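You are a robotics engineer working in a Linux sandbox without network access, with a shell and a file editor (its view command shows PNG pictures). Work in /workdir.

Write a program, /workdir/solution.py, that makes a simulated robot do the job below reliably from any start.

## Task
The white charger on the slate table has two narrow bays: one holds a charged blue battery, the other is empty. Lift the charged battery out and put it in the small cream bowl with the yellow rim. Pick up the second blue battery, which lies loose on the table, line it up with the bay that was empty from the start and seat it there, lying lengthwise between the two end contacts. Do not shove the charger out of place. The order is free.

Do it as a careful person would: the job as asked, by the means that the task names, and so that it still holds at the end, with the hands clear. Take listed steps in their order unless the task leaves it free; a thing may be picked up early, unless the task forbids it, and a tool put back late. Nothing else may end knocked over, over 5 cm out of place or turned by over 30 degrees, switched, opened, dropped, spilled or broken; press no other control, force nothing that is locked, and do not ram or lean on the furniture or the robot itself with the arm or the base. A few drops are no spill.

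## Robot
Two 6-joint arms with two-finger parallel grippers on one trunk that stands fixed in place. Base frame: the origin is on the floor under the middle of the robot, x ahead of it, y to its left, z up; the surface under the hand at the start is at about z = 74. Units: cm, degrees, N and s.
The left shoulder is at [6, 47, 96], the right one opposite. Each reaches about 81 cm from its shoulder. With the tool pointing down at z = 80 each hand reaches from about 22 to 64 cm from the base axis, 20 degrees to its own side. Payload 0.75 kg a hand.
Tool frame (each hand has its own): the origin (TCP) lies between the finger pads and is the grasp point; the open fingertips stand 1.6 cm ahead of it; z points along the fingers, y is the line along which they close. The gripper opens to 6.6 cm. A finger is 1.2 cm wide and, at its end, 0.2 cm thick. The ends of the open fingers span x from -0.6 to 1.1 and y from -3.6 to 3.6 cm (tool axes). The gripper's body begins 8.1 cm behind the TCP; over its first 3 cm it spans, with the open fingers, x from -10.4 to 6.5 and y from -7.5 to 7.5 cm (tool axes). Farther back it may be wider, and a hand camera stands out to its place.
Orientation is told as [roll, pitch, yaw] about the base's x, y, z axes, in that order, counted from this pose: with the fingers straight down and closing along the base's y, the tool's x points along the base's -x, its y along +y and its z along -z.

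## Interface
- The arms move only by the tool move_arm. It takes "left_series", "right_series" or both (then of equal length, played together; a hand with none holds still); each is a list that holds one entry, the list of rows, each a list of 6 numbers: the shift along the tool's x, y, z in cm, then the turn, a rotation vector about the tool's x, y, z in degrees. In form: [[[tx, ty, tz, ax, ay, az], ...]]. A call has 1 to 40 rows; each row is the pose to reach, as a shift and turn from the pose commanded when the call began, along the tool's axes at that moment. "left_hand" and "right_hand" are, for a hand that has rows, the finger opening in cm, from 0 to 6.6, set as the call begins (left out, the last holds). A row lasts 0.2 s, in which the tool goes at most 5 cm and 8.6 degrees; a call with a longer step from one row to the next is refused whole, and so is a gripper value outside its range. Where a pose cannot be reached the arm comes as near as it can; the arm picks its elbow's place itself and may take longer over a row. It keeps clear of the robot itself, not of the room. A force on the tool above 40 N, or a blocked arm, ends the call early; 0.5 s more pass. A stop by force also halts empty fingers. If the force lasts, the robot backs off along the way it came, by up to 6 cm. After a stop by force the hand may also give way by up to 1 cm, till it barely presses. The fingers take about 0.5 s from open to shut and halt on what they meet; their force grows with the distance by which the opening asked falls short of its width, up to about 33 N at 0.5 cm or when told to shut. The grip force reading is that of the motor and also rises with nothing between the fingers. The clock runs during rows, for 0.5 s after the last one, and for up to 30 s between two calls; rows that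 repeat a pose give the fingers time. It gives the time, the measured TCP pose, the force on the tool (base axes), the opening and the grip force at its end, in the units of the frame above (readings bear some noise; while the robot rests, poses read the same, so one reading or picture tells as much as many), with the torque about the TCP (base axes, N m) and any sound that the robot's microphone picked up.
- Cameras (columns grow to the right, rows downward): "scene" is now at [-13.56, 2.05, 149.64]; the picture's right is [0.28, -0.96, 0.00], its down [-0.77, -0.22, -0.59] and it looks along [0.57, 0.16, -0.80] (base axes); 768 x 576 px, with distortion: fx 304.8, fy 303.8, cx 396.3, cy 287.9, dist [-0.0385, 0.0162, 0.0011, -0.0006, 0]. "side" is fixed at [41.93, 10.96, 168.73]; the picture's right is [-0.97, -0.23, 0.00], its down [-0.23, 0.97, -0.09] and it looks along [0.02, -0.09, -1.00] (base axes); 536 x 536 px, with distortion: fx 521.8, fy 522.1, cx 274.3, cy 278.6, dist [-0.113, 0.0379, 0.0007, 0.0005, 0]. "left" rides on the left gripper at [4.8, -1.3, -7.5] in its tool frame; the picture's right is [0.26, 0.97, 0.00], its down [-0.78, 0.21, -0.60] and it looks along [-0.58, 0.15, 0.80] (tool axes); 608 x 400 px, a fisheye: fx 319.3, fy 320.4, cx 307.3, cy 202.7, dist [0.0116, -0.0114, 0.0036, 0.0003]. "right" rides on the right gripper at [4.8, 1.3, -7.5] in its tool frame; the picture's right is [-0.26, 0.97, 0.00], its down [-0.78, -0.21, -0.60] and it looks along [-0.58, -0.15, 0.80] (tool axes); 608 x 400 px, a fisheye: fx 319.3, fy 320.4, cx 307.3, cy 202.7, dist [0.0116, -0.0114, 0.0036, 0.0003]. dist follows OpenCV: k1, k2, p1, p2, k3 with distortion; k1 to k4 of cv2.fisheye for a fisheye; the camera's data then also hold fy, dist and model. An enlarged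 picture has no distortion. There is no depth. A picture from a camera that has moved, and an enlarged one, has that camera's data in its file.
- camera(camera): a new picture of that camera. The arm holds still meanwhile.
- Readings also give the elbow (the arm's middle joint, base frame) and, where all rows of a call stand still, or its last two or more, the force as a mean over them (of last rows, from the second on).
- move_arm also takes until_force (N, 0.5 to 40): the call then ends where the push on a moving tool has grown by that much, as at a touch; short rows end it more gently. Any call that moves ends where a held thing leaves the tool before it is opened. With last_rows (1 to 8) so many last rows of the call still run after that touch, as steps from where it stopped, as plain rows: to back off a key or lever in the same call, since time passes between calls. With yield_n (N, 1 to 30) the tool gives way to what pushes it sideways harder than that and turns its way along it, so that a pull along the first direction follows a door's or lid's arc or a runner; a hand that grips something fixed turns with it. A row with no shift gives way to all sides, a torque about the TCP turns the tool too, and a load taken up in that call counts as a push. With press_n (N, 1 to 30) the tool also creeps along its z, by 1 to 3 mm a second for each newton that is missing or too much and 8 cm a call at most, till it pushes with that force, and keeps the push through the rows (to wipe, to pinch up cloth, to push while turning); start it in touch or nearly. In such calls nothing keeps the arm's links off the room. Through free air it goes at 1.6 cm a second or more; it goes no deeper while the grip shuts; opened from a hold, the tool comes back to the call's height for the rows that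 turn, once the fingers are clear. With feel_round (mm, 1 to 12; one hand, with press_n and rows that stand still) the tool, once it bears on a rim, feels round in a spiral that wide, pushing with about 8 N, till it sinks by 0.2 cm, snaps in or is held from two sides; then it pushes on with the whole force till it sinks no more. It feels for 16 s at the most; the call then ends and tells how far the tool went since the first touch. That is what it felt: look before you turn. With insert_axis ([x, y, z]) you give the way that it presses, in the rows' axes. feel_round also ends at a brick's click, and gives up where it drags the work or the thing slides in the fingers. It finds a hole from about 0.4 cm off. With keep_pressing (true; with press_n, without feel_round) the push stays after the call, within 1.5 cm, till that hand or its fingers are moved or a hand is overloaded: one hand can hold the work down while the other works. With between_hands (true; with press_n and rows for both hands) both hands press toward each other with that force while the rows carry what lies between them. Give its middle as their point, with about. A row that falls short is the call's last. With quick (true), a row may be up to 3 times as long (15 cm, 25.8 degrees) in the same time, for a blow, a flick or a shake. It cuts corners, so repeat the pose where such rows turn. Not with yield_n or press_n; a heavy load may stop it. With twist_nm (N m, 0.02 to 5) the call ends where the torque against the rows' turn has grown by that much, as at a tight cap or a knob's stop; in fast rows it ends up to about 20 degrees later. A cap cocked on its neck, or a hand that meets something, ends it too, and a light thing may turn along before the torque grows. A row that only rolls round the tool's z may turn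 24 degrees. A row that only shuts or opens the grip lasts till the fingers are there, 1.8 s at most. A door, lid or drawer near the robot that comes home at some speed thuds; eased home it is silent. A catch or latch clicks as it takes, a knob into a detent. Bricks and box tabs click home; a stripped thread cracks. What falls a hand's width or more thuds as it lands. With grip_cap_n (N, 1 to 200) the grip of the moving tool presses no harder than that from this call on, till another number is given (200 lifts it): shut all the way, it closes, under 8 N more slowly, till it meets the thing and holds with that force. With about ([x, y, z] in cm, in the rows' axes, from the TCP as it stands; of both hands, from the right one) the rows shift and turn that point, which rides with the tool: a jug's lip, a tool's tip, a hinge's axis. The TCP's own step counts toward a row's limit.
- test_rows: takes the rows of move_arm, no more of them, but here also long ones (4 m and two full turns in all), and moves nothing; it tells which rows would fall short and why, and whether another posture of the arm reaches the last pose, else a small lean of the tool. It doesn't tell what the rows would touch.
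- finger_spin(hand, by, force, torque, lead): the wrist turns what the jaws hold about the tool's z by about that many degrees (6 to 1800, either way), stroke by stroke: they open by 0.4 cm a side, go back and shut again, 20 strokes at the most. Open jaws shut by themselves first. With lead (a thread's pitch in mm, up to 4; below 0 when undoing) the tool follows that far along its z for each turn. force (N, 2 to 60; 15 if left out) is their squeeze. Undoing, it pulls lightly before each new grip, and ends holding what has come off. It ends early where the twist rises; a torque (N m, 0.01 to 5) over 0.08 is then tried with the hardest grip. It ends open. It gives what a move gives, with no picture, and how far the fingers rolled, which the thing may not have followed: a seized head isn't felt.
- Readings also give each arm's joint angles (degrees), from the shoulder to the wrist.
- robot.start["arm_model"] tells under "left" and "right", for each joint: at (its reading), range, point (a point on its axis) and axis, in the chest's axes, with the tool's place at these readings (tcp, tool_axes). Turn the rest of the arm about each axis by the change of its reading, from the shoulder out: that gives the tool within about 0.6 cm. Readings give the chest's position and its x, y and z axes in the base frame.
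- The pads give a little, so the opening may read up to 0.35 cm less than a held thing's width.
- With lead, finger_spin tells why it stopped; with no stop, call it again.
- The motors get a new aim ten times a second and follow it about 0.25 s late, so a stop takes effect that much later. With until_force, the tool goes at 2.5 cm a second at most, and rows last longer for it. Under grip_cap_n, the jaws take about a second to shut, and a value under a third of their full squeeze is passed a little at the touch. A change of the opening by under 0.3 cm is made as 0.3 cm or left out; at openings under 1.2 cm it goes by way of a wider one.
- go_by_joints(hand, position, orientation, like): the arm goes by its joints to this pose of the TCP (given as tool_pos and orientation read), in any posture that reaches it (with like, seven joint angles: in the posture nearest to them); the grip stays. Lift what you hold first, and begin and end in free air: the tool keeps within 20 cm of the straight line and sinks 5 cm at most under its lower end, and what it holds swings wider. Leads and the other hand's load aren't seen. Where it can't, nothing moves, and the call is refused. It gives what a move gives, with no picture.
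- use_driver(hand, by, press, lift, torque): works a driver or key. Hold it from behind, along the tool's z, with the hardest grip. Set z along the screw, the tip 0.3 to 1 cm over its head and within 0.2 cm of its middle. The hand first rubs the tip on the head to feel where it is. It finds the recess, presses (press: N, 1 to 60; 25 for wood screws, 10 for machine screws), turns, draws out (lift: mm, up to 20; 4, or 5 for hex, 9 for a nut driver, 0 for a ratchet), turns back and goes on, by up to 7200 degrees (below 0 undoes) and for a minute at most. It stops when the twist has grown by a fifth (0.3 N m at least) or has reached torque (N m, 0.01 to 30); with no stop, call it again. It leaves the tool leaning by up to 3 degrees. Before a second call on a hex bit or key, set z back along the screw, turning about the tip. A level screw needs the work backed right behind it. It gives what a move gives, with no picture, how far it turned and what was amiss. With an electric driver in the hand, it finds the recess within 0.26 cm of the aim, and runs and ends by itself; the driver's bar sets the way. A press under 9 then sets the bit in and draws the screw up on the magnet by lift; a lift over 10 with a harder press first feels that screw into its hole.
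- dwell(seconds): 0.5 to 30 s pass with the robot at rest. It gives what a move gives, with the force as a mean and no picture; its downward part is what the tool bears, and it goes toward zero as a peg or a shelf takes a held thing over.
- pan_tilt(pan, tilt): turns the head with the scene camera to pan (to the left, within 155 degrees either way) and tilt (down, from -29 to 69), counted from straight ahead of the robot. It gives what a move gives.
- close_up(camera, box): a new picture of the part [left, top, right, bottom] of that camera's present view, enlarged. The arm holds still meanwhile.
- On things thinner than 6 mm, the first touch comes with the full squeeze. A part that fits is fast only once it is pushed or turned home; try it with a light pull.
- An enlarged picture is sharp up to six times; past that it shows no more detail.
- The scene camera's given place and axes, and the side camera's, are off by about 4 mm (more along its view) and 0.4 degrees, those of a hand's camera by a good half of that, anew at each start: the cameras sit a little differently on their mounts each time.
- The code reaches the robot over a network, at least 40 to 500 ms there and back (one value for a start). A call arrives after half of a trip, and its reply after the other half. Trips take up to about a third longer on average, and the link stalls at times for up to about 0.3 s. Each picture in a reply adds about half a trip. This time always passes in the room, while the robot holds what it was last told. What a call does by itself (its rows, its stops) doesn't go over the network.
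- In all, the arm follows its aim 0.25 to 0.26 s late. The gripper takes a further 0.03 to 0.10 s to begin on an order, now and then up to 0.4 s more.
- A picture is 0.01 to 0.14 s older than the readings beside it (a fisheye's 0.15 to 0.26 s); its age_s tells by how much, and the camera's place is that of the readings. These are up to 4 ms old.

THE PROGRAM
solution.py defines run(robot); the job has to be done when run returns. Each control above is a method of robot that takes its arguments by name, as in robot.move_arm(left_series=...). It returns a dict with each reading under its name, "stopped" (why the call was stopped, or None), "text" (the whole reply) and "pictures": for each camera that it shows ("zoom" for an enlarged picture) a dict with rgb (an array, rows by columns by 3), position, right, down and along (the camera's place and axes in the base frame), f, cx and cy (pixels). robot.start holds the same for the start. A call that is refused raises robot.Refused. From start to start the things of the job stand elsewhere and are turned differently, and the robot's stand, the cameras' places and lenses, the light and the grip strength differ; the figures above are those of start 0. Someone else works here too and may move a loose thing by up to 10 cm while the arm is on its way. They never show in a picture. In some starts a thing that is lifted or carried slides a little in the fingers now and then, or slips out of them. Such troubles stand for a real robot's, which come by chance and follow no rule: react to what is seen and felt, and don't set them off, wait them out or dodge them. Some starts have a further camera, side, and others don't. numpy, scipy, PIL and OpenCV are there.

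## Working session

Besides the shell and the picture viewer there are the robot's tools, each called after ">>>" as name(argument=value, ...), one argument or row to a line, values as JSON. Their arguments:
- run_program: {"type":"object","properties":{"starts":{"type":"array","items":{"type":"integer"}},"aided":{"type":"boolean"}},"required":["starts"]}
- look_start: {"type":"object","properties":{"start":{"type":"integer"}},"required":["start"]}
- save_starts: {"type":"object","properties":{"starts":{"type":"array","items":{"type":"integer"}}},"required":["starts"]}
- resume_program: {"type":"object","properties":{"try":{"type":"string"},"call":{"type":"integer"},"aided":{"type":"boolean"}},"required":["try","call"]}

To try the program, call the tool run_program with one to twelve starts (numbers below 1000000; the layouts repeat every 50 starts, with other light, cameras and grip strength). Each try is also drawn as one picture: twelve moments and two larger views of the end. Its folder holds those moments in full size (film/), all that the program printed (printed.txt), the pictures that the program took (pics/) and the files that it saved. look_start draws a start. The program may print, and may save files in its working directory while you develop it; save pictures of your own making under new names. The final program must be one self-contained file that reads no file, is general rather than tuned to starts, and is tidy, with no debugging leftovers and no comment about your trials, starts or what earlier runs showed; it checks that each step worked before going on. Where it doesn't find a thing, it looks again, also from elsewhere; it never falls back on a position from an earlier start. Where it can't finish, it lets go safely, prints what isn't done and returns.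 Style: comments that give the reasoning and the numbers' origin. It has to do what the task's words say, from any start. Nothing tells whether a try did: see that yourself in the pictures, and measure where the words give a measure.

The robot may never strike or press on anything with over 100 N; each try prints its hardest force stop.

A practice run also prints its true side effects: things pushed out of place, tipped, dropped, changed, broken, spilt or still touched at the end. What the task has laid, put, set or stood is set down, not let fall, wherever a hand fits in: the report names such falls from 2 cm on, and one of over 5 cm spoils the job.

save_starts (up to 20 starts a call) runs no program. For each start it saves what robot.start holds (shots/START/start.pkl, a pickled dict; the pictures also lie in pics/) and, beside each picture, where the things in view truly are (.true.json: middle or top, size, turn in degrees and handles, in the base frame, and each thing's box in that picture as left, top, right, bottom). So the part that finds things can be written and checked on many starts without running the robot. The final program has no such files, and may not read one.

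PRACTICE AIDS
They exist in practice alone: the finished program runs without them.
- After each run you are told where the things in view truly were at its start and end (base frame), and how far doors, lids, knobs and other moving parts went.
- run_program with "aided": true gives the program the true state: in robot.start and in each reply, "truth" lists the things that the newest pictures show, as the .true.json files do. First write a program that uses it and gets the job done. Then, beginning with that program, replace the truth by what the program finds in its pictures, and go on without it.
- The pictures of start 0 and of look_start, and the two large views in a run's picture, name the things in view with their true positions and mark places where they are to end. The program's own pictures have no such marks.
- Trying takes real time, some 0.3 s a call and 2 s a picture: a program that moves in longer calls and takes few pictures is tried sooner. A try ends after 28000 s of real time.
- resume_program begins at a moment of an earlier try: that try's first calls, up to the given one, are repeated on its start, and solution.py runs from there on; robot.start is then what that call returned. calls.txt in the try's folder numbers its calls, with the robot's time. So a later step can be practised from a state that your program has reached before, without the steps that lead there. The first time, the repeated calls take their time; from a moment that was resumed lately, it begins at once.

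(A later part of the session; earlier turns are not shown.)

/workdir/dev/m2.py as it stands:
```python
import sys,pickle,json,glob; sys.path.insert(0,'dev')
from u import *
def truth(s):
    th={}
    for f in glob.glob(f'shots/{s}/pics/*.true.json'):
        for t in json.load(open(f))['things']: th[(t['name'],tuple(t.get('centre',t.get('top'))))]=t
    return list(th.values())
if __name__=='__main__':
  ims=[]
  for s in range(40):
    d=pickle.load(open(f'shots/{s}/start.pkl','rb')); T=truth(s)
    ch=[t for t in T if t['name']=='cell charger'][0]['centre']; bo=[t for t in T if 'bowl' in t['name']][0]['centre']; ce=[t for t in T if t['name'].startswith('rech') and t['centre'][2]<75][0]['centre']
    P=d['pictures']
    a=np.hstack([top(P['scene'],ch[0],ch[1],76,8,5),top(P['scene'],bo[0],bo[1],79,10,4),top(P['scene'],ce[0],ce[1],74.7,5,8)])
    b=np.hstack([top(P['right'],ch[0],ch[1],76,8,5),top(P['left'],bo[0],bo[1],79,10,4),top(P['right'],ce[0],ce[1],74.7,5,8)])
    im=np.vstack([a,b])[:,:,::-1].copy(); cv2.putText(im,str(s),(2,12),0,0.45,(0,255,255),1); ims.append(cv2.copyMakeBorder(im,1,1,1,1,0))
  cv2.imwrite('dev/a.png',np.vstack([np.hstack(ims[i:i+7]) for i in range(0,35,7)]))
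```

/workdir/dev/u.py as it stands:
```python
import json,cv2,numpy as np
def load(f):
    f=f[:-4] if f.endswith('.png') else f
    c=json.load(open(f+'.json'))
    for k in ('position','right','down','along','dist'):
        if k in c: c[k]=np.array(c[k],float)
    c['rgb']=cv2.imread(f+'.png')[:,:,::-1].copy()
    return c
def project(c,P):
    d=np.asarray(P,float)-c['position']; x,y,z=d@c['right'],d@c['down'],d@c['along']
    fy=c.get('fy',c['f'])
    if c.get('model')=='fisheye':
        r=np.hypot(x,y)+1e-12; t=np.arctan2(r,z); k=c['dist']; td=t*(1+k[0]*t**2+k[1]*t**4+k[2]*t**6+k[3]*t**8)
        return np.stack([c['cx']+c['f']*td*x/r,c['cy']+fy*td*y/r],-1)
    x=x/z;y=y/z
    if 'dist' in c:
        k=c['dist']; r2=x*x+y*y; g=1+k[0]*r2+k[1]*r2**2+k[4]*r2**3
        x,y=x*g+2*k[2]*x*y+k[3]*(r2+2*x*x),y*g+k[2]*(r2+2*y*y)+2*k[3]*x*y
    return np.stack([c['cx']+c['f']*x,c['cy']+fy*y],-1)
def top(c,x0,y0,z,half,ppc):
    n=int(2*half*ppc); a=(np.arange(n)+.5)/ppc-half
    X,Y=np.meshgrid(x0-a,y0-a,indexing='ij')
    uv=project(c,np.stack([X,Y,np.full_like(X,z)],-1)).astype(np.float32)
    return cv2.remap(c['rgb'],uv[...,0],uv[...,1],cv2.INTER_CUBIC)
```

```bash
cd /workdir && diff dev/src_v4/d_job.py src/d_job.py; cat dev/t_plan.py; cat dev/trace.py; cat dev/build.py; cat dev/ed.py; cat dev/sumr.py; cat dev/exp.py
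```

```text
30a31,38
> # Grips as (cost, grip). A slight lean suits the arms best. The ends serve
> # for a cell that lies alongside the charger or the bowl.
> SIDE_GRIPS = [(((pitch - 10) / 30) ** 2, grip_for(yaw, pitch))
>               for pitch in (*range(5, 46, 5), 0, -10, -20, -30) for yaw in (0, 180)]
> END_GRIPS = [(4, grip_for(yaw, 0)) for yaw in (90, -90)]
> LAST_RESORT = 30        # more than all ordinary costs together
> 
> 
50a59
>         self.whole_pictures = dict(robot.start["pictures"])     # for the cameras' data
76c85
<         return np.where(points[:, 0] < DECK_X + spare, DECK_Z, TABLE_Z + heights)
---
>         return np.where(points[:, 0] < DECK_X + max(spare, 0.5), DECK_Z, TABLE_Z + heights)
144a154,161
>     def tightness(self, hand, opening):
>         """The cost of little room beside the fingers. They may, at worst, brush a thing."""
>         backs = finger_backs(hand, opening)
>         for spare, cost in (1.5, 0), (1.1, 0.3), (0.7, 1.2), (0.3, 3), (-0.6, LAST_RESORT):
>             if self.clearance(backs, spare) > 0.3:
>                 return cost
>         return np.inf
> 
152,157c169,175
<             body, backs = apply(hand, BODY), finger_backs(hand, JUST_OPEN)
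<             if self.clearance(np.vstack([body, backs]), 0.6) > 0.5:
<                 cost += max(0, 1 - self.clearance(body) / 3) + max(0, -self.clearance(backs) / 3)
<                 cost += arm.strain(hand)
<                 if self.on_charger(cell[:3, 3]) and hand[:3, 0] @ self.charger[:3, 0] > 0:
<                     cost += 4       # the camera would miss the display, its best landmark
---
>             room = self.clearance(apply(hand, BODY))
>             cost += max(0, 1 - room / 3) if room > 0.7 else np.inf
>             if not self.on_charger(cell[:3, 3]):
>                 cost += self.tightness(hand, span(held) + PLAY)
>             elif hand[:3, 0] @ self.charger[:3, 0] > 0:
>                 cost += 4       # the camera would miss the display, its best landmark
>             for height, weight in (0, 1), (5, 0.5):
159,160c177,178
<                     cost += 0.5 * arm.strain(shifted(hand, EZ * 5))
<                 best = min(best, (cost, cell), key=lambda goal: goal[0])
---
>                     cost += weight * arm.strain(shifted(hand, EZ * height))
>             best = min(best, (cost, cell), key=lambda goal: goal[0])
169a188,193
>     def overview(self, camera):
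>         """The work area, enlarged from one of the fixed cameras."""
>         whole = View(self.whole_pictures[camera])
>         box = whole.box_round(corners(*WORK_AREA, (TABLE_Z, TABLE_Z + BOWL_H)), square=False)
>         return View(self.robot.close_up(camera=camera, box=box)["pictures"]["zoom"])
> 
173c197
<             if camera in self.robot.start["pictures"]:
---
>             if camera in self.whole_pictures:
176,178c200
<                 whole = View(self.robot.camera(camera=camera)["pictures"][camera])
<                 box = whole.box_round(corners(*WORK_AREA, (TABLE_Z, TABLE_Z + BOWL_H)), False)
<                 yield View(self.robot.close_up(camera=camera, box=box)["pictures"]["zoom"])
---
>                 yield self.overview(camera)
184a207,214
>     def bowl_has_moved(self):
>         """A glance with the head camera. If an arm hides the bowl, nothing is learnt."""
>         bowl = find_bowl(self.overview("scene"), around(self.bowl[:3, 3], 12))
>         if bowl is None or apart(bowl, self.bowl) < 2:
>             return False
>         self.bowl = bowl
>         return True
> 
371c401
<     def plan(self, cell, goals):
---
>     def plan(self, cell, goals, grips, limit=np.inf):
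377,380c407,408
<         best = np.inf, None
<         for pitch, yaw, arm in itertools.product((*range(5, 46, 5), 0, -10, -20, -30),
<                                                  (0, 180), self.arms):
<             grip = grip_for(yaw, pitch)
---
>         best = limit, None
>         for (grip_cost, grip), arm in itertools.product(grips, self.arms):
382,383c410,411
<             cost += ((pitch - 10) / 30) ** 2
<             cost += 0.5 * sum(arm is a and np.allclose(grip, g) for a, g in self.failed_grips)
---
>             cost += grip_cost
>             cost += 0.5 * sum(arm is a and grip is g for a, g in self.failed_grips)
392c420
<         """Close in on the cell, looking anew at each step. False if it has been moved."""
---
>         """Close in on the cell, looking anew at each step. False if things have moved."""
395c423
<         opening = 1.9 if in_bay else JUST_OPEN      # at 1.9 each finger is over its rail's middle
---
>         opening = 1.9 if in_bay else span(grip) + PLAY      # 1.9: over the rails' middles
409c437,438
<         if apart(cell, expected) > 2.5 or cell[:3, 0] @ expected[:3, 0] < np.cos(np.radians(10)):
---
>         turned = cell[:3, 0] @ expected[:3, 0] < np.cos(np.radians(10))
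>         if self.bowl_has_moved() or turned or apart(cell, expected) > 2.5:
422c451
<             if not arm.is_above(hand_at(cell), 0.6, opening / 2 - CELL_R - 0.04):
---
>             if not arm.is_above(hand_at(cell), 0.6, (opening - span(grip)) / 2 - 0.04):
426a456,457
>         arm.note_hold(cell)
>         arm.held[1, 3] = 0      # the fingers centre it
430,431d460
<         arm.note_hold(cell)
<         arm.held[1, 3] = 0      # the fingers centre it
438,439c467,468
<         cell, arm.held = arm.hand @ arm.held, None
<         arm.set_fingers(JUST_OPEN)
---
>         cell = arm.hand @ arm.held
>         arm.loosen()
460c489,490
<                 clear = kept_above(hand_for(0.1), self.charger[2, 3] + RAIL_H + 0.3, JUST_OPEN)
---
>                 floor = self.charger[2, 3] + RAIL_H + 0.3
>                 clear = kept_above(hand_for(0.1), floor, 2 * CELL_R + PLAY)
491c521
<         goal = self.goal_for(arm, goals)
---
>         goal = self.goal_for(arm, self.table_goals() if self.bowl_has_moved() else goals)
501c531,532
<         plan, spots = self.plan(self.cells[name], goals), None
---
>         cell, spots = self.cells[name], None
>         plan = self.plan(cell, goals, SIDE_GRIPS, LAST_RESORT)
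504c535,536
<             plan = self.plan(self.cells[name], spots)
---
>             plan = self.plan(cell, spots,
>                              SIDE_GRIPS + ([] if self.on_charger(cell[:3, 3]) else END_GRIPS))
537,539c569,570
<         arm.held = None
<         if arm.shut:
<             arm.set_fingers(2.6)
---
>         if arm.held is not None:
>             arm.loosen()
542c573,574
<         self.robot.pan_tilt(pan=0, tilt=52)
---
>         self.robot.pan_tilt(pan=0, tilt=52)     # at the middle of the work area
>         self.whole_pictures.update(self.robot.camera(camera="scene")["pictures"])
import sys,pickle,time; sys.path.insert(0,'dev')
import glob
exec('\n'.join(open(f).read() for f in sorted(glob.glob('src/[a-z]_*.py'))))
from m2 import truth
np.set_printoptions(precision=1,suppress=True,linewidth=200)
class Rb: pass
def desc(job,plan,goals,cell):
    if plan is None: return 'None'
    arm,grip,roll=plan; c,g=job.cheapest(arm,grip,goals); h=g@inv(grip); hp=rolled(cell,roll)@inv(grip)
    return f"{arm.name[0]} p{np.degrees(np.arcsin(grip[2,0]*-np.sign(grip[0,0]))):.0f} r{roll:.0f} q{arm.joints_for(hp).round().astype(int)} -> {g[:2,3]} h{heading(g[:3,0]):.0f} r{np.degrees(np.arcsin(g[2,1])):.0f} c{c:.1f} q{arm.joints_for(h).round().astype(int)}",g
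for s in map(int,sys.argv[1:]):
    d=pickle.load(open(f'shots/{s}/start.pkl','rb')); T=truth(s); r=Rb(); r.start=d; job=Job(r)
    ch=[t for t in T if t['name']=='cell charger'][0]['centre']; bo=[t for t in T if 'bowl' in t['name']][0]['centre']; ce=[t for t in T if t['name'].startswith('rech') and t['centre'][2]<75][0]
    job.charger=level([*ch[:2],76],0); job.bowl=level([*bo[:2],74],0); job.bay=level([BAY_X,BAY_Y,CELL_R],0)
    cell=level(ce['centre'],ce['yaw']+90); t0=time.time()
    p=job.plan(cell,job.bay_goals(),SIDE_GRIPS,LAST_RESORT); print(s,'loose',desc(job,p,job.bay_goals(),cell)[0])
    if p is None:
        sp=job.table_goals(); p=job.plan(cell,sp,SIDE_GRIPS); t,cell=desc(job,p,sp,cell); print('   relay',t); p=job.plan(cell,job.bay_goals(),SIDE_GRIPS,LAST_RESORT); print('   bay',desc(job,p,job.bay_goals(),cell)[0])
    cell=job.charger@level([BAY_X,-BAY_Y,CELL_R],0); p=job.plan(cell,job.bowl_goals(),SIDE_GRIPS,LAST_RESORT)
    if p is None:
        sp=job.table_goals(); p=job.plan(cell,sp,SIDE_GRIPS+END_GRIPS); t,cell2=desc(job,p,sp,cell); print('   relay',t); cell=cell2; p=job.plan(cell,job.bowl_goals(),SIDE_GRIPS,LAST_RESORT)
    print('   bowl',desc(job,p,job.bowl_goals(),cell)[0],f'{time.time()-t0:.1f}s')
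# ---- development wrapper: logs only ----
import pickle, time
_run = run
def run(robot):
    np.set_printoptions(precision=2,suppress=True,linewidth=200,floatmode='fixed',sign=' ')
    f=open('dev.txt','w'); state={'n':0,'truth':None,'t':0}; moves=[]; views=[]; thumbs=[]
    def P(*a): print(f"{state['t']:6.1f}",*a,file=f,flush=True)
    def ps(p): return 'None' if p is None else f"{p[:3,3]} h{heading(p[:3,0]):.1f} t{np.degrees(np.arcsin(p[2,0])):.1f}"
    class R:
        start=robot.start; Refused=robot.Refused
        def __getattr__(s,k):
            def call(**kw):
                o=getattr(robot,k)(**kw); state['n']+=1; state['t']=o.get('time_s',state['t'])
                if o.get('stopped'): P('STOPPED',o['stopped'])
                for c,p in (o.get('pictures') or {}).items(): p['n']=state['n']
                if o.get('truth') and o.get('pictures'):
                    P('      truth',[(t['centre'],t['yaw'],t['tilt']) for t in o['truth'] if t['name'].startswith('rech')],[(t['name'][-4:],t['centre'][:2]) for t in o['truth'] if t['name'].endswith(('bowl','charger'))])
                return o
            return call
    g=globals(); _fit=fit
    def fit2(vs,outline,guess,spread,reach):
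        pose,hits,n=_fit(vs,outline,guess,spread,reach); v=vs[-1]
        P(f"    fit#{v.lens.get('n')} {outline.__name__[:-8]}{'2'*(len(vs)>1)} {hits}/{n}",ps(pose),'moved',change_between(guess,pose))
        e=apply(inv(pose),v.eye); pts=apply(pose,outline(e,e)[0]); px=v.pixels(pts); seen=v.sees(pts)
        lo=px.min(0); hi=px.max(0); c=(lo+hi)/2; h=max((hi-lo).max()*0.62,20); k=150/h
        im=cv2.warpAffine(np.ascontiguousarray(v.lens['rgb'][:,:,::-1]),np.array([[k,0,150-k*c[0]],[0,k,150-k*c[1]]]),(300,300),flags=cv2.INTER_CUBIC)
        for q,s in zip(px,seen): cv2.circle(im,tuple(int(x) for x in ((q-c)*k+150)*16),14,(0,255,0) if s else (0,0,255),-1,cv2.LINE_AA,4)
        cv2.putText(im,f"#{v.lens.get('n')} {hits}/{n}",(3,14),0,0.5,(0,255,255),1); thumbs.append(im)
        return pose,hits,n
    g['fit']=fit2
    _vi=View.__init__
    def vi(s,picture,pose=None,solids=()):
        _vi(s,picture,pose,solids)
        if 'n' in picture: views.append((picture['n'],s))
    View.__init__=vi
    _fb=find_bowl
    def fb(v,a):
        b=_fb(v,a); P(f"    bowl#{v.lens.get('n')}",ps(b)); return b
    g['find_bowl']=fb
    _fc=find_cells
    def fc(v,a,z):
        c=_fc(v,a,z); P(f"    cells#{v.lens.get('n')}",[ps(x)+f" L{cell_likeness(v,[x])[0]:.2f}" for x in c]); return c
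    g['find_cells']=fc
    def wrapm(cls,name,show):
        old=getattr(cls,name)
        def new(s,*a,**k):
            t0=time.process_time()
            if cls is Job and name in('survey','carry','seat','put_in_bowl','lay_down','pick','let_go'): P(name.upper(),*[x if isinstance(x,str) else x.name for x in a if isinstance(x,(str,Arm))])
            try: r=old(s,*a,**k)
            except Exception as e:
                if name in('carry','survey'): P('TROUBLE',repr(e))
                raise
            if show: P(' ',name,show(s,r,*a,**k),f'({time.process_time()-t0:.1f}s)' if time.process_time()-t0>1 else '')
            return r
        setattr(cls,name,new)
    wrapm(Arm,'move',lambda s,r,goal,**k:f"{s.name} err {change_between(goal,s.hand)}")
    wrapm(Arm,'inch',lambda s,r,goal,j=SHOULDER+WRIST:f"{s.name} {'S'*j[1]+'W'*j[3]} err {change_between(s.above(goal,s.hand[2,3]-goal[2,3]) if j.sum()<4 else goal,s.hand)} dz {s.hand[2,3]-goal[2,3]:.2f} F {s.reading('ft_force')}")
    wrapm(Job,'travel',lambda s,r,arm,goal:f"{arm.name} to {goal[:3,3]} err {change_between(goal,arm.hand)} q {arm.joints.round().astype(int)}")
    wrapm(Arm,'correct',lambda s,r,a,b:f"{s.name} by {change_between(a,b)} off {s.offsets} shift {s.shift}")
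    wrapm(Arm,'set_fingers',lambda s,r,o:f"{s.name} {o} -> {s.reading('opening')} F {s.reading('finger_force')}")
    wrapm(Job,'check_hold',lambda s,r,arm:f"held {arm.held[:3,3]} axis {arm.held[:3,0]} open {arm.reading('opening')}")
    wrapm(Job,'watch',lambda s,r,arm:f"in bay frame {ps(inv(level(s.bay[:3,3],0))@r)} held {arm.held[:3,3]} {arm.held[:3,0]}")
    wrapm(Job,'plan',lambda s,r,cell,goals,*a:'None' if r is None else f"{r[0].name} grip axis {r[1][:3,0]} pitch {np.degrees(np.arcsin(abs(r[1][2,0]))):.0f} roll {r[2]:.0f}")
    wrapm(Job,'survey',lambda s,r:f"charger {ps(s.charger)} bowl {ps(s.bowl)} "+' '.join(f'{k} {ps(v)}' for k,v in s.cells.items())+f' missing {s.missing}')
    for n in('carry','seat','put_in_bowl','lay_down','pick','let_go'): wrapm(Job,n,None)
    _drive=Arm.drive
    def drive(s,goals):
        q0,a0,t0=s.joints,s.aim,state['t']; _drive(s,goals); moves.append((s.name,q0,a0,np.array(goals),s.aim,s.joints,t0,state['t']))
    Arm.drive=drive
    try: _run(R())
    finally:
        pickle.dump(dict(moves=moves,views=[(n,v.pose,v.solids) for n,v in views]),open('dev.pkl','wb'))
        while len(thumbs)%6: thumbs.append(np.zeros((300,300,3),np.uint8))
        for k in range(0,len(thumbs),24):
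            t=thumbs[k:k+24]; cv2.imwrite(f'fits{k//24}.png',np.vstack([np.hstack(t[i:i+6]) for i in range(0,len(t),6)]))
import sys,glob
src=[open(f).read().strip('\n') for f in sorted(glob.glob('src/[a-z]_*.py'))]
text='\n\n\n'.join(src)+'\n'
for extra in sys.argv[1:]: text+='\n\n'+open(extra).read()
open('solution.py','w').write(text); compile(text,'solution.py','exec'); print(len(text.splitlines()),'lines')
A,B,C,D='src/a_head.py','src/b_vision.py','src/c_arm.py','src/d_job.py'
def sub(path,old,new):
    s=open(path).read(); assert s.count(old)==1,(path,old,s.count(old)); open(path,'w').write(s.replace(old,new))
def between(path,a,b,new):
    s=open(path).read(); i=s.index(a); j=s.index(b,i); open(path,'w').write(s[:i]+new+s[j:])
import sys,re,glob,ast,numpy as np
for run in sys.argv[1:]:
    print('==',run); T=open(run+'/dev.txt').read().splitlines(); last={}; phase=''; cells=None
    for l in T:
        if re.search(r'STOPPED|TROUBLE|LET_GO|  plan [lr]',l): print('  ',l[:150].replace('stopped in row','row').replace('; the commanded pose is now the measured one',''))
        elif 'watch in' in l: print('  ',l[:66])
        elif re.search(r' (PICK|SEAT|PUT_IN_BOWL|LAY_DOWN|SURVEY)',l): phase=l[7:].strip()
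        elif 'set_fingers' in l: phase+=' f'+l.split()[3]
        elif 'truth' in l:
            k=l.index('] [') if '] [' in l else None
            if k:
                for n,p in ast.literal_eval(l[k+2:]):
                    if n in last and np.hypot(*np.subtract(p,last[n]))>0.15: print('  ',l[:7],'   MOVED',n,last[n],'->',p,'in',phase)
                    if n not in last or np.hypot(*np.subtract(p,last[n]))>0.15: last[n]=p
        elif 'check_hold' in l and 'v' in __import__('os').environ.get('V',''): print('  ',l[:100])
    print('  ',[x[:30] for x in open(run+'/printed.txt').read().strip().splitlines()[-2:]])
_carry=Job.carry
def carry(job,name):
    if name=='loose': job.missing.add('loose'); job.done=lambda n: n=='loose'; return
    _inch=Arm.inch
    def inch(arm,goal,joints=SHOULDER+WRIST):
        if arm.held is None: return _inch(arm,goal,joints)
        o=job.other(arm); job.inspect(o); box=apply(job.charger,corners((-7,7),(-6,6),(-2,3)))
        def show():
            r=job.robot.close_up(camera=o.name,box=View(o.lens,o.hand@o.camera).box_round(box,True))
            print(arm.hand[:3,3].round(2),arm.reading('ft_force'),[(t['name'][-6:],t.get('centre'),t.get('yaw'),t.get('tilt')) for t in r['truth'] if t['name'].endswith(('cell','charger'))])
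        show(); start=arm.hand
        for h in (0.25,0.5,0.8,1.1,1.5,2.2):
            _inch(arm,shifted(start,EZ*h)); show()
        raise SystemExit
    Arm.inch=inch
    _carry(job,name)
Job.carry=carry
_run=run
def run(robot):
    try: _run(robot)
    except SystemExit: pass
```

```bash
cd /workdir && nproc && (time python3 dev/t_plan.py 0 2 4 14 18 25 36 1 3 5 6 7) 2>&1 | cut -c1-170; python3 - <<'E'
import sys; sys.path.insert(0,'dev')
from m2 import truth
for s in range(40):
    T=truth(s); ch=[t for t in T if t['name']=='cell charger'][0]['centre']; bo=[t for t in T if 'bowl' in t['name']][0]['centre']; ce=[t for t in T if t['name'].startswith('rech') and t['centre'][2]<75][0]
    print(s,ch[:2],bo[:2],ce['centre'][:2],ce['yaw'])
E
```

```text
2
0 loose r p35 r0 q[  19   56   65   41   59 -102] -> [51.2  2.2] h180 r-15 c4.3 q[ 53  58  57 -34  37  80]
   relay r p40 r0 q[ 54  57  60 -46  47  82] -> [30.  0.] h120 r0 c0.0 q[  49   46   89   57   46 -113]
   bowl l p5 r0 q[63 47 76  0 52  3] -> [48.9 20.9] h40 r0 c0.0 q[  30   46   77    5   59 -113] 2.2s
2 loose r p40 r0 q[ 23  51  79  56  30 -86] -> [56.1 -2.8] h0 r10 c1.2 q[ 48  58  59 -42  36  81]
   bowl r p20 r2 q[ 42  62  43 -14  59  48] -> [37.5  9.5] h60 r0 c4.7 q[61 62 46  0 52  1] 0.6s
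4 loose r p40 r-5 q[ 48  33 121 -85  34 128] -> [51.2  2.2] h0 r10 c2.1 q[ 55  61  54 -43  42  86]
   relay r p40 r0 q[ 54  57  60 -46  47  82] -> [30.  0.] h120 r0 c0.0 q[  49   46   89   57   46 -112]
   bowl l p5 r0 q[63 47 76  0 52  3] -> [34.  24.3] h40 r0 c0.0 q[  37   26  117    8   38 -110] 2.6s
14 loose r p35 r-5 q[ 42  56  64 -42  53 101] -> [51.2  2.2] h180 r-15 c4.4 q[ 53  58  57 -34  37  80]
   relay r p40 r0 q[ 54  57  60 -46  47  82] -> [30.  0.] h120 r0 c0.0 q[  49   46   89   57   46 -113]
   bowl l p5 r0 q[63 47 76  0 52  3] -> [36.6 18.9] h40 r0 c0.0 q[  40   32  104    7   44 -105] 2.4s
18 loose r p25 r0 q[30 43 87 -5 25 10] -> [51.2  2.2] h180 r-20 c5.9 q[ 49  58  55 -11  36  61]
   relay r p40 r0 q[ 54  57  60 -46  47  82] -> [30.  0.] h120 r0 c0.0 q[  49   46   89   57   46 -113]
   bowl l p5 r0 q[63 47 76  0 52  3] -> [45.9 20.9] h40 r0 c0.0 q[  31   41   86    6   54 -112] 2.2s
25 loose r p40 r-5 q[  54   32  122 -106   25  132] -> [51.2  2.2] h0 r10 c2.1 q[ 55  61  54 -43  42  86]
   relay r p40 r0 q[ 54  57  60 -46  47  82] -> [30.  0.] h120 r0 c0.0 q[  49   46   89   57   46 -113]
   bowl l p5 r0 q[63 47 76  0 52  3] -> [45.3 20.5] h40 r0 c0.0 q[  32   41   87    6   54 -111] 2.7s
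36 loose r p35 r-10 q[ 44  52  74  -3  90 158] -> [51.2  2.2] h0 r15 c2.3 q[ 53  58  57 -34  37  80]
   relay r p40 r0 q[ 54  57  60 -46  47  82] -> [30.  0.] h120 r0 c0.0 q[  49   46   89   57   46 -113]
   bowl l p5 r0 q[63 47 76  0 52  3] -> [35.2 16.3] h20 r0 c0.0 q[  45   34  101    6   47 -120] 2.6s
1 loose r p20 r-5 q[ 31  40  93  -3  67 160] -> [46.1 -2.8] h0 r5 c0.2 q[ 52  51  65 -17  48  62]
   relay r p10 r0 q[47 51 64 -9 59 51] -> [30.  0.] h-30 r0 c0.0 q[ 67  51  69 -11  62 102]
   bowl l p5 r0 q[64 47 75 -3 54 36] -> [35.8 13.7] h0 r0 c0.0 q[50 35 99 -6 43 54] 2.6s
3 loose r p10 r0 q[  29   23  126   17   35 -119] -> [46.2 -7.8] h0 r0 c0.0 q[47 50 66 -9 58 51]
   bowl r p15 r0 q[ 45  42  82 -15  46  54] -> [27.2  7.5] h100 r0 c0.4 q[ 66  53  64  11  51 -40] 0.5s
5 loose r p30 r-5 q[  36   27  126   51   40 -126] -> [46.2 -2.8] h180 r0 c2.0 q[ 56  52  67 -34  48  76]
   relay r p15 r0 q[ 49  49  69 -14  53  56] -> [30.  0.] h120 r0 c0.0 q[ 58  46  79  18  49 -73]
   bowl l p5 r0 q[63 47 76  0 52  3] -> [48.7 11.8] h140 r0 c0.0 q[39 51 66  0 58 -1] 2.3s
6 loose r p20 r0 q[ 24  46  81 -14  36  34] -> [51.1 -7.8] h180 r0 c2.1 q[ 46  53  62 -18  52  55]
   relay r p15 r0 q[ 41  49  69 -13  52  48] -> [30.  0.] h120 r0 c0.0 q[ 58  46  79  18  49 -73]
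   bowl l p5 r0 q[63 47 76  0 52  3] -> [44.3 14.9] h40 r0 c0.0 q[  38   45   79    6   57 -105] 2.4s
7 loose r p20 r-5 q[ 32  32 110 -14  56 141] -> [46.1 -2.8] h0 r5 c0.2 q[ 52  51  65 -17  48  62]
   relay r p15 r0 q[ 49  49  69 -14  53  56] -> [30.  0.] h120 r0 c0.0 q[ 58  46  79  18  49 -73]
   bowl l p5 r0 q[63 47 76  0 52  3] -> [40.5 19.8] h40 r0 c0.0 q[  36   36   97    6   48 -108] 2.4s

real	0m26.171s
user	0m25.696s
sys	0m0.063s
0 [49.7, 0.0] [48.9, 20.9] [54.9, -17.5] -171.0
1 [44.6, -5.0] [35.8, 13.7] [39.6, -27.8] 141.0
2 [54.6, -5.0] [37.5, 9.5] [57.7, -15.2] -26.0
3 [44.7, -10.0] [27.2, 7.5] [32.0, -28.8] 44.0
4 [49.7, 0.0] [34.0, 24.3] [42.3, -23.8] -95.0
5 [44.7, -5.0] [48.7, 11.8] [25.6, -19.7] -150.0
6 [49.6, -10.0] [44.3, 14.9] [58.3, -26.9] 90.0
7 [44.6, -5.0] [40.5, 19.8] [36.5, -32.7] 169.0
8 [49.6, -10.0] [53.6, 11.5] [54.8, -34.6] 60.0
9 [49.7, -5.0] [37.8, 21.7] [47.8, -29.8] -18.0
10 [49.6, -5.0] [38.9, 15.7] [38.1, -32.6] 46.0
11 [44.6, -5.0] [44.6, 17.3] [48.0, -16.9] -79.0
12 [44.7, -10.0] [48.6, 10.9] [53.4, -31.4] 176.0
13 [44.6, -5.0] [34.1, 10.8] [34.4, -23.7] 127.0
14 [49.7, 0.0] [36.6, 18.9] [56.8, -15.9] 57.0
15 [44.6, -5.0] [37.0, 17.4] [36.3, -29.5] -151.0
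16 [44.6, -10.0] [45.2, 13.8] [51.3, -18.8] -28.0
17 [49.6, -5.0] [38.6, 22.3] [35.2, -17.8] -54.0
18 [49.7, 0.0] [45.9, 20.9] [55.0, -19.2] 115.0
19 [44.6, -5.0] [38.2, 22.2] [44.0, -24.0] -36.0
20 [44.7, -5.0] [46.1, 12.2] [46.7, -22.5] 87.0
21 [49.6, -5.0] [43.4, 16.7] [57.1, -14.9] 105.0
22 [44.6, -5.0] [42.7, 10.4] [38.1, -18.3] 63.0
23 [44.6, -5.0] [35.7, 17.9] [42.8, -17.3] 10.0
24 [49.7, -5.0] [35.9, 19.1] [59.2, -22.2] -138.0
25 [49.7, 0.0] [45.3, 20.5] [39.0, -16.0] -69.0
26 [44.7, -5.0] [33.7, 20.6] [30.6, -10.2] -166.0
27 [44.6, -5.0] [42.7, 15.7] [47.9, -22.0] 141.0
28 [49.6, -5.0] [41.0, 21.6] [60.0, -20.4] 2.0
29 [44.6, -5.0] [34.9, 19.0] [38.8, -22.5] 161.0
30 [49.6, -5.0] [40.0, 23.3] [33.5, -23.8] -124.0
31 [44.6, -5.0] [43.9, 10.4] [44.4, -19.4] 27.0
32 [44.6, -10.0] [43.2, 17.0] [32.7, -17.3] 150.0
33 [44.6, -5.0] [40.1, 21.4] [31.6, -24.1] 125.0
34 [44.7, 0.0] [47.4, 20.2] [40.1, -16.8] -165.0
35 [49.6, -10.0] [53.5, 14.8] [41.2, -25.0] -33.0
36 [49.7, 0.0] [35.2, 16.3] [34.9, -20.1] 154.0
37 [44.6, -5.0] [44.5, 20.9] [26.7, -21.5] 73.0
38 [49.6, -10.0] [34.8, 4.9] [40.7, -30.7] 146.0
39 [44.6, -5.0] [33.0, 12.3] [48.0, -28.7] 89.0
```

```bash
cd /workdir && ls runs; for d in runs/01[3-9]*; do echo $d; ls $d | head -20 | tr '\n' ' '; echo; done | head -60
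```

```text
003_start0
004_start3
005_start1
005_start9
006_start1
006_start9
007_start7
008_start7
009_start7
010_start7
011_start7
012_start0
012_start1
012_start2
012_start3
012_start4
012_start5
012_start6
012_start8
013_start0
014_start0
014_start13
014_start14
014_start17
014_start18
014_start2
014_start4
014_start8
015_start10
015_start11
015_start12
015_start15
015_start16
015_start19
015_start20
015_start21
015_start22
015_start23
015_start24
015_start9
016_start15
016_start16
016_start22
016_start25
016_start26
016_start27
016_start28
016_start29
016_start30
016_start31
016_start32
016_start33
017_start28
017_start33
runs/013_start0
calls.txt film film.png pics printed.txt solution.py 
runs/014_start0
calls.txt dev.pkl dev.txt film film.png fits0.png fits1.png fits2.png fits3.png pics printed.txt solution.py 
runs/014_start13
calls.txt dev.pkl dev.txt film film.png fits0.png fits1.png fits2.png fits3.png pics printed.txt solution.py 
runs/014_start14
calls.txt dev.pkl dev.txt film film.png fits0.png fits1.png fits2.png fits3.png fits4.png pics printed.txt solution.py 
runs/014_start17
calls.txt dev.pkl dev.txt film film.png fits0.png fits1.png fits2.png fits3.png fits4.png pics printed.txt solution.py 
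runs/014_start18
calls.txt dev.pkl dev.txt film film.png fits0.png fits1.png fits2.png fits3.png pics printed.txt solution.py 
runs/014_start2
calls.txt dev.pkl dev.txt film film.png fits0.png fits1.png fits2.png fits3.png fits4.png pics printed.txt solution.py 
runs/014_start4
calls.txt dev.pkl dev.txt film film.png fits0.png fits1.png fits2.png fits3.png pics printed.txt solution.py 
runs/014_start8
calls.txt dev.pkl dev.txt film film.png fits0.png fits1.png fits2.png fits3.png fits4.png pics printed.txt solution.py 
runs/015_start10
calls.txt dev.pkl dev.txt film film.png fits0.png fits1.png fits2.png fits3.png fits4.png pics printed.txt solution.py 
runs/015_start11
calls.txt dev.pkl dev.txt film film.png fits0.png fits1.png fits2.png fits3.png fits4.png pics printed.txt solution.py 
runs/015_start12
calls.txt dev.pkl dev.txt film film.png fits0.png fits1.png fits2.png fits3.png fits4.png pics printed.txt solution.py 
runs/015_start15
calls.txt dev.pkl dev.txt film film.png fits0.png fits1.png fits2.png fits3.png fits4.png fits5.png fits6.png fits7.png fits8.png fits9.png pics printed.txt solution.py 
runs/015_start16
calls.txt dev.pkl dev.txt film film.png fits0.png fits1.png fits2.png fits3.png fits4.png fits5.png pics printed.txt solution.py 
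runs/015_start19
calls.txt dev.pkl dev.txt film film.png fits0.png fits1.png fits2.png fits3.png fits4.png pics printed.txt solution.py 
runs/015_start20
calls.txt dev.pkl dev.txt film film.png fits0.png fits1.png fits2.png fits3.png fits4.png pics printed.txt solution.py 
runs/015_start21
calls.txt dev.pkl dev.txt film film.png fits0.png fits1.png fits2.png fits3.png fits4.png pics printed.txt solution.py 
runs/015_start22
calls.txt dev.pkl dev.txt film film.png fits0.png fits1.png fits2.png fits3.png fits4.png fits5.png fits6.png fits7.png fits8.png fits9.png pics printed.txt solution.py 
runs/015_start23
calls.txt dev.pkl dev.txt film film.png fits0.png fits1.png fits2.png fits3.png fits4.png pics printed.txt solution.py 
runs/015_start24
calls.txt dev.pkl dev.txt film film.png fits0.png fits1.png fits2.png fits3.png fits4.png pics printed.txt solution.py 
runs/015_start9
calls.txt dev.pkl dev.txt film film.png fits0.png fits1.png fits2.png fits3.png fits4.png pics printed.txt solution.py 
runs/016_start15
calls.txt dev.pkl dev.txt film film.png fits0.png fits1.png fits2.png fits3.png fits4.png pics printed.txt solution.py 
runs/016_start16
calls.txt dev.pkl dev.txt film film.png fits0.png fits1.png fits2.png fits3.png fits4.png pics printed.txt solution.py 
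runs/016_start22
calls.txt dev.pkl dev.txt film film.png fits0.png fits1.png fits2.png fits3.png fits4.png pics printed.txt solution.py 
runs/016_start25
calls.txt dev.pkl dev.txt film film.png fits0.png fits1.png fits2.png fits3.png fits4.png fits5.png pics printed.txt solution.py 
runs/016_start26
calls.txt dev.pkl dev.txt film film.png fits0.png fits1.png fits2.png fits3.png fits4.png pics printed.txt solution.py 
runs/016_start27
calls.txt dev.pkl dev.txt film film.png fits0.png fits1.png fits2.png fits3.png fits4.png fits5.png pics printed.txt solution.py 
runs/016_start28
calls.txt dev.pkl dev.txt film film.png fits0.png fits1.png fits2.png fits3.png fits4.png fits5.png pics printed.txt solution.py 
runs/016_start29
calls.txt dev.pkl dev.txt film film.png fits0.png fits1.png fits2.png fits3.png fits4.png fits5.png pics printed.txt solution.py 
runs/016_start30
calls.txt dev.pkl dev.txt film film.png fits0.png fits1.png fits2.png fits3.png fits4.png pics printed.txt solution.py 
```

```bash
cd /workdir && python3 dev/sumr.py runs/014_start{0,2,4,14,18} runs/016_start25 | cut -c1-150
```

```text
== runs/014_start0
     18.3   plan right grip axis [ 0.82 -0.00 -0.57] pitch 35 roll 0 
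     30.4   plan right grip axis [-0.87  0.00  0.50] pitch 30 roll 10 
     65.6   watch in bay frame [-0.34  0.15  3.49] h-0.3 t0.2 held [ 
     69.4   watch in bay frame [ 0.10  0.26  2.29] h0.4 t0.9 held [ 0
     71.9   watch in bay frame [ 0.24  0.22  2.20] h-0.5 t0.2 held [ 
     74.8   watch in bay frame [ 0.05 -0.00  0.68] h-0.1 t3.0 held [ 
     80.2   plan left grip axis [-0.87  0.00  0.50] pitch 30 roll -6 
   ['Done: the loose cell seated in', 'Done: the charged cell in the ']
== runs/014_start2
     19.8   plan right grip axis [-0.77  0.00  0.64] pitch 40 roll 0 
     32.9 LET_GO loose right
     32.9 TROUBLE Trouble('the cell is not where it was expected')
     51.8   plan right grip axis [ 0.87 -0.00 -0.50] pitch 30 roll 5 
     85.8   watch in bay frame [-0.25 -0.05  3.55] h180.0 t2.4 held [
    100.5   watch in bay frame [ 0.03  0.10  1.66] h179.5 t-0.3 held 
    103.8   watch in bay frame [-0.13 -0.09  0.78] h179.7 t1.4 held [
    110.0   plan right grip axis [-0.87  0.00  0.50] pitch 30 roll 0 
   ['Done: the loose cell seated in', 'Done: the charged cell in the ']
== runs/014_start4
     17.0   plan right grip axis [-0.77  0.00  0.64] pitch 40 roll -5 
     58.8   watch in bay frame [-0.16 -0.04  3.50] h-0.3 t-0.2 held [
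     62.2   watch in bay frame [ 0.15  0.20  2.14] h-0.4 t0.5 held [ 
     64.6   watch in bay frame [-0.09 -0.06  0.81] h-0.7 t-2.5 held [
     70.1   plan left grip axis [-0.87  0.00  0.50] pitch 30 roll -4 
   ['Done: the loose cell seated in', 'Done: the charged cell in the ']
== runs/014_start14
     20.0   plan right grip axis [ 0.87 -0.00 -0.50] pitch 30 roll -5 
     39.6   plan right grip axis [-0.91  0.00  0.42] pitch 25 roll -10 
     90.1   watch in bay frame [-0.09  0.34  3.68] h0.9 t-0.9 held [ 
     94.3   watch in bay frame [ 0.19  0.29  2.12] h0.2 t1.0 held [ 0
     97.7   watch in bay frame [-0.20 -0.12  0.50] h-0.5 t0.5 held [ 
    104.1   plan right grip axis [-0.77  0.00  0.64] pitch 40 roll 0 
    159.0   plan left grip axis [ 1.00 -0.00 -0.09] pitch 5 roll 0 
   ['Done: the loose cell seated in', 'Done: the charged cell in the ']
== runs/014_start18
     20.5   plan right grip axis [ 0.91 -0.00 -0.42] pitch 25 roll 0 
     58.4   watch in bay frame [-0.21 -0.08  3.49] h-178.9 t1.5 held 
     63.2   watch in bay frame [ 0.14  0.21  2.02] h179.9 t-1.9 held 
     66.9   watch in bay frame [-0.19 -0.10  0.58] h179.3 t0.2 held [
     74.2     MOVED rger [49.7, 0.0] -> [49.6, -0.3] in SEAT loose right f2.2
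     74.2   plan left grip axis [-0.87  0.00  0.50] pitch 30 roll -6 
   ['Done: the loose cell seated in', 'Done: the charged cell in the ']
== runs/016_start25
     17.6   plan right grip axis [-1.00  0.00  0.09] pitch 5 roll 0 
     67.1   plan left grip axis [-0.87  0.00  0.50] pitch 30 roll 0 
    104.2   watch in bay frame [ 0.00  0.00  3.34] h0.7 t0.3 held [ 0
    107.7   watch in bay frame [ 0.25 -0.16  2.16] h0.1 t1.1 held [ 0
    110.8   watch in bay frame [-0.14  0.28  0.32] h0.2 t-0.3 held [ 
    116.1   plan right grip axis [-0.87  0.00  0.50] pitch 30 roll 0 
    159.8   plan left grip axis [-1.00  0.00  0.09] pitch 5 roll 0 
   ['Done: the loose cell seated in', 'Done: the charged cell in the ']
```

```bash
cd /workdir && python3 dev/build.py dev/trace.py
```

```text
1536 lines
```

>>> run_program(
  starts=[34,35,36,37,38,39,0,2,4,14,18,25],
  aided=true,
)

```text
start 34: the program ran to its end; ended at 168 s after 91 calls; force stops 0; side effects: none; picture: runs/018_start34/film.png
truly, at the start (base frame, cm): rechargeable cell middle [46.3, -2.1, 76.7], turned -90.0 degrees; small mixing bowl middle [47.4, 20.2, 76.8], turned 89.0 degrees; rechargeable cell middle [40.1, -16.8, 74.7], turned -165.0 degrees; left charger bay top [46.2, 2.2, 76.0], turned -90.0 degrees; cell charger middle [44.7, 0.0, 75.6], turned -90.0 degrees; cell charger cord middle [57.6, 1.6, 77.2]; cell charger plug middle [68.0, 0.0, 76.1], turned -90.0 degrees
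truly, at the end (base frame, cm): rechargeable cell middle [47.5, 20.2, 75.2], turned -90.0 degrees; small mixing bowl middle [47.4, 20.2, 76.8], turned 89.0 degrees; rechargeable cell middle [46.1, 2.5, 76.7], turned -90.0 degrees; left charger bay top [46.2, 2.4, 76.0], turned -90.0 degrees
Done: the loose cell seated in the empty bay.
Done: the charged cell in the bowl.

start 35: the program ran to its end; ended at 176 s after 87 calls; force stops 0; side effects: none; picture: runs/018_start35/film.png
truly, at the start (base frame, cm): rechargeable cell middle [51.2, -12.1, 76.7], turned -90.0 degrees; small mixing bowl middle [53.5, 14.8, 76.8], turned -78.0 degrees; rechargeable cell middle [41.2, -25.0, 74.7], turned -33.0 degrees; left charger bay top [51.2, -7.8, 76.0], turned -90.0 degrees; cell charger middle [49.6, -10.0, 75.6], turned -90.0 degrees; cell charger cord middle [62.6, -8.5, 77.2]
truly, at the end (base frame, cm): rechargeable cell middle [53.2, 15.0, 75.2], turned -130.0 degrees; small mixing bowl middle [53.5, 14.8, 76.8], turned -78.0 degrees; rechargeable cell middle [51.4, -7.6, 76.7], turned -90.0 degrees; left charger bay top [51.2, -7.6, 76.0], turned -90.0 degrees; cell charger middle [49.6, -9.9, 75.6], turned -90.0 degrees
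Done: the loose cell seated in the empty bay.
Done: the charged cell in the bowl.

start 36: the program ran to its end; ended at 301 s after 129 calls; force stops 0; side effects: none; picture: runs/018_start36/film.png
truly, at the start (base frame, cm): rechargeable cell middle [51.3, -2.1, 76.7], turned -90.0 degrees; small mixing bowl middle [35.2, 16.3, 76.8], turned 180.0 degrees; rechargeable cell middle [34.9, -20.1, 74.7], turned 154.0 degrees; left charger bay top [51.2, 2.2, 76.0], turned -90.0 degrees; cell charger middle [49.7, 0.0, 75.6], turned -90.0 degrees; cell charger cord middle [62.6, 1.5, 77.2]
truly, at the end (base frame, cm): rechargeable cell middle [50.8, 0.3, 76.7], turned -88.0 degrees; small mixing bowl middle [34.2, 23.9, 76.8], turned 180.0 degrees; rechargeable cell middle [51.1, 2.2, 76.7], turned -89.0 degrees; left charger bay top [51.2, 2.3, 76.0], turned -90.0 degrees
Looking again: the right arm was stopped: stopped in row 5 (right hand): the held thing left the tool; the commanded pose is now the measured one.
Looking again: the cell is not where it was expected.
NOT DONE: the loose cell seated in the empty bay.
NOT DONE: the charged cell in the bowl.

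start 37: the program ran to its end; ended at 189 s after 89 calls; force stops 0; side effects: none; picture: runs/018_start37/film.png
truly, at the start (base frame, cm): rechargeable cell middle [46.2, -7.1, 76.7], turned -90.0 degrees; small mixing bowl middle [44.5, 20.9, 76.8], turned 24.0 degrees; rechargeable cell middle [26.7, -21.5, 74.7], turned 73.0 degrees; left charger bay top [46.2, -2.8, 76.0], turned -90.0 degrees; cell charger middle [44.6, -5.0, 75.6], turned -90.0 degrees; cell charger cord middle [57.6, -3.4, 77.2]; cell charger plug middle [68.0, -5.0, 76.1], turned -90.0 degrees
truly, at the end (base frame, cm): rechargeable cell middle [44.5, 21.0, 75.2], turned -49.0 degrees; small mixing bowl middle [44.5, 20.9, 76.8], turned 24.0 degrees; rechargeable cell middle [46.1, -2.7, 76.7], turned -90.0 degrees; left charger bay top [46.2, -2.6, 76.0], turned -90.0 degrees
Done: the loose cell seated in the empty bay.
Done: the charged cell in the bowl.

start 38: the program ran to its end; ended at 184 s after 76 calls; force stops 0; side effects: none; picture: runs/018_start38/film.png
truly, at the start (base frame, cm): rechargeable cell middle [51.2, -12.1, 76.7], turned -90.0 degrees; small mixing bowl middle [34.8, 4.9, 76.8], turned 6.0 degrees; rechargeable cell middle [40.7, -30.7, 74.7], turned 146.0 degrees; left charger bay top [51.2, -7.8, 76.0], turned -90.0 degrees; cell charger middle [49.6, -10.0, 75.6], turned -90.0 degrees; cell charger cord middle [62.6, -8.5, 77.2]; cell charger plug middle [73.0, -10.0, 76.1], turned -90.0 degrees
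truly, at the end (base frame, cm): rechargeable cell middle [34.3, 4.3, 75.2], turned -30.0 degrees; small mixing bowl middle [34.8, 4.9, 76.8], turned 6.0 degrees; rechargeable cell middle [51.1, -7.4, 76.7], turned 90.0 degrees; left charger bay top [51.2, -7.6, 76.0], turned -90.0 degrees; cell charger middle [49.7, -9.8, 75.6], turned -90.0 degrees
Looking again: there is not one cell in a bay and one on the table.
Done: the loose cell seated in the empty bay.
Done: the charged cell in the bowl.

start 39: the program ran to its end; ended at 170 s after 78 calls; force stops 0; side effects: none; picture: runs/018_start39/film.png
truly, at the start (base frame, cm): rechargeable cell middle [46.2, -7.1, 76.7], turned -90.0 degrees; small mixing bowl middle [33.0, 12.3, 76.8], turned -160.0 degrees; rechargeable cell middle [48.0, -28.7, 74.7], turned 89.0 degrees; left charger bay top [46.2, -2.8, 76.0], turned -90.0 degrees; cell charger middle [44.6, -5.0, 75.6], turned -90.0 degrees; cell charger cord middle [57.6, -3.4, 77.2]; cell charger plug middle [68.0, -5.0, 76.1], turned -90.0 degrees
truly, at the end (base frame, cm): rechargeable cell middle [32.4, 11.5, 75.2], turned -30.0 degrees; small mixing bowl middle [33.0, 12.3, 76.8], turned -160.0 degrees; rechargeable cell middle [46.1, -2.9, 76.7], turned 89.0 degrees; left charger bay top [46.2, -2.8, 76.0], turned -90.0 degrees; cell charger middle [44.6, -5.0, 75.6], turned -90.0 degrees
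Looking again: the cell is not where it was expected.
Done: the loose cell seated in the empty bay.
Done: the charged cell in the bowl.

start 0: the program ran to its end; ended at 341 s after 151 calls; force stops 0; side effects: none; picture: runs/018_start0/film.png
truly, at the start (base frame, cm): rechargeable cell middle [51.3, -2.1, 76.7], turned -90.0 degrees; small mixing bowl middle [48.9, 20.9, 76.8], turned -68.0 degrees; rechargeable cell middle [54.9, -17.5, 74.7], turned -171.0 degrees; left charger bay top [51.2, 2.2, 76.0], turned -90.0 degrees; cell charger middle [49.7, 0.0, 75.6], turned -90.0 degrees; cell charger cord middle [62.6, 1.6, 77.2]
truly, at the end (base frame, cm): rechargeable cell middle [48.9, 20.9, 75.2], turned -68.0 degrees; small mixing bowl middle [48.9, 20.9, 76.8], turned -68.0 degrees; rechargeable cell middle [51.3, 2.4, 76.7], turned 90.0 degrees; left charger bay top [51.2, 2.3, 76.0], turned -90.0 degrees
Looking again: the cell is not where it was expected.
Looking again: the held cell cannot be made out.
Done: the loose cell seated in the empty bay.
Done: the charged cell in the bowl.

start 2: the program ran to its end; ended at 147 s after 69 calls; force stops 0; side effects: none; picture: runs/018_start2/film.png
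truly, at the start (base frame, cm): rechargeable cell middle [56.2, -7.1, 76.7], turned -90.0 degrees; small mixing bowl middle [37.5, 9.5, 76.8], turned 78.0 degrees; rechargeable cell middle [57.7, -15.2, 74.7], turned -26.0 degrees; left charger bay top [56.2, -2.8, 76.0], turned -90.0 degrees; cell charger middle [54.6, -5.0, 75.6], turned -90.0 degrees; cell charger cord middle [67.6, -3.5, 77.2]
truly, at the end (base frame, cm): rechargeable cell middle [37.2, 9.1, 75.2], turned -30.0 degrees; small mixing bowl middle [37.5, 9.5, 76.8], turned 78.0 degrees; rechargeable cell middle [56.1, -3.0, 76.7], turned -90.0 degrees; left charger bay top [56.2, -3.1, 76.0], turned -90.0 degrees
Done: the loose cell seated in the empty bay.
Done: the charged cell in the bowl.

start 4: the program ran to its end; ended at 238 s after 114 calls; force stops 0; side effects: none; picture: runs/018_start4/film.png
truly, at the start (base frame, cm): rechargeable cell middle [51.3, -2.1, 76.7], turned -90.0 degrees; small mixing bowl middle [34.0, 24.3, 76.8], turned 107.0 degrees; rechargeable cell middle [42.3, -23.8, 74.7], turned -95.0 degrees; left charger bay top [51.2, 2.2, 76.0], turned -90.0 degrees; cell charger middle [49.7, 0.0, 75.6], turned -90.0 degrees; cell charger cord middle [62.6, 1.5, 77.2]; cell charger plug middle [73.0, 0.0, 76.1], turned -90.0 degrees
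truly, at the end (base frame, cm): rechargeable cell middle [34.2, 24.3, 75.2], turned -50.0 degrees; small mixing bowl middle [34.0, 24.3, 76.8], turned 107.0 degrees; rechargeable cell middle [51.2, 2.6, 76.7], turned -90.0 degrees; left charger bay top [51.2, 2.4, 76.0], turned -90.0 degrees
Looking again: the right arm was stopped: stopped in row 15 (right hand): the held thing left the tool; the commanded pose is now the measured one.
Done: the loose cell seated in the empty bay.
Done: the charged cell in the bowl.

start 14: the program ran to its end; ended at 257 s after 108 calls; force stops 0; side effects: none; picture: runs/018_start14/film.png
truly, at the start (base frame, cm): rechargeable cell middle [51.3, -2.1, 76.7], turned -90.0 degrees; small mixing bowl middle [36.6, 18.9, 76.8], turned 172.0 degrees; rechargeable cell middle [56.8, -15.9, 74.7], turned 57.0 degrees; left charger bay top [51.2, 2.2, 76.0], turned -90.0 degrees; cell charger middle [49.7, 0.0, 75.6], turned -90.0 degrees; cell charger cord middle [62.6, 1.5, 77.2]
truly, at the end (base frame, cm): rechargeable cell middle [36.7, 18.8, 75.2], turned -70.0 degrees; small mixing bowl middle [36.6, 18.9, 76.8], turned 172.0 degrees; rechargeable cell middle [51.1, 2.4, 76.7], turned -89.0 degrees; left charger bay top [51.2, 2.4, 76.0], turned -90.0 degrees
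Looking again: the cell is not where it was expected.
Done: the loose cell seated in the empty bay.
Done: the charged cell in the bowl.

start 18: the program ran to its end; ended at 221 s after 92 calls; force stops 0; side effects: none; picture: runs/018_start18/film.png
truly, at the start (base frame, cm): rechargeable cell middle [51.3, -2.1, 76.7], turned -90.0 degrees; small mixing bowl middle [45.9, 20.9, 76.8], turned -2.0 degrees; rechargeable cell middle [55.0, -19.2, 74.7], turned 115.0 degrees; left charger bay top [51.2, 2.2, 76.0], turned -90.0 degrees; cell charger middle [49.7, 0.0, 75.6], turned -90.0 degrees; cell charger cord middle [62.6, 1.6, 77.2]; cell charger plug middle [73.0, 0.0, 76.1], turned -90.0 degrees
truly, at the end (base frame, cm): rechargeable cell middle [45.9, 20.9, 75.2], turned -49.0 degrees; small mixing bowl middle [45.9, 20.9, 76.8], turned -2.0 degrees; rechargeable cell middle [51.0, 2.1, 76.7], turned 90.0 degrees; left charger bay top [51.2, 1.9, 76.0], turned -90.0 degrees
Done: the loose cell seated in the empty bay.
Done: the charged cell in the bowl.

start 25: the program ran to its end; ended at 183 s after 88 calls; force stops 0; side effects: none; picture: runs/018_start25/film.png
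truly, at the start (base frame, cm): rechargeable cell middle [51.3, -2.1, 76.7], turned -90.0 degrees; small mixing bowl middle [45.3, 20.5, 76.8], turned -51.0 degrees; rechargeable cell middle [39.0, -16.0, 74.7], turned -69.0 degrees; left charger bay top [51.2, 2.2, 76.0], turned -90.0 degrees; cell charger middle [49.7, 0.0, 75.6], turned -90.0 degrees; cell charger cord middle [62.6, 1.5, 77.2]; cell charger plug middle [73.0, 0.0, 76.1], turned -90.0 degrees
truly, at the end (base frame, cm): rechargeable cell middle [45.2, 20.5, 75.2], turned -90.0 degrees; small mixing bowl middle [45.3, 20.5, 76.8], turned -51.0 degrees; rechargeable cell middle [51.4, 2.5, 76.7], turned -89.0 degrees; left charger bay top [51.2, 2.4, 76.0], turned -90.0 degrees
Done: the loose cell seated in the empty bay.
Done: the charged cell in the bowl.
```

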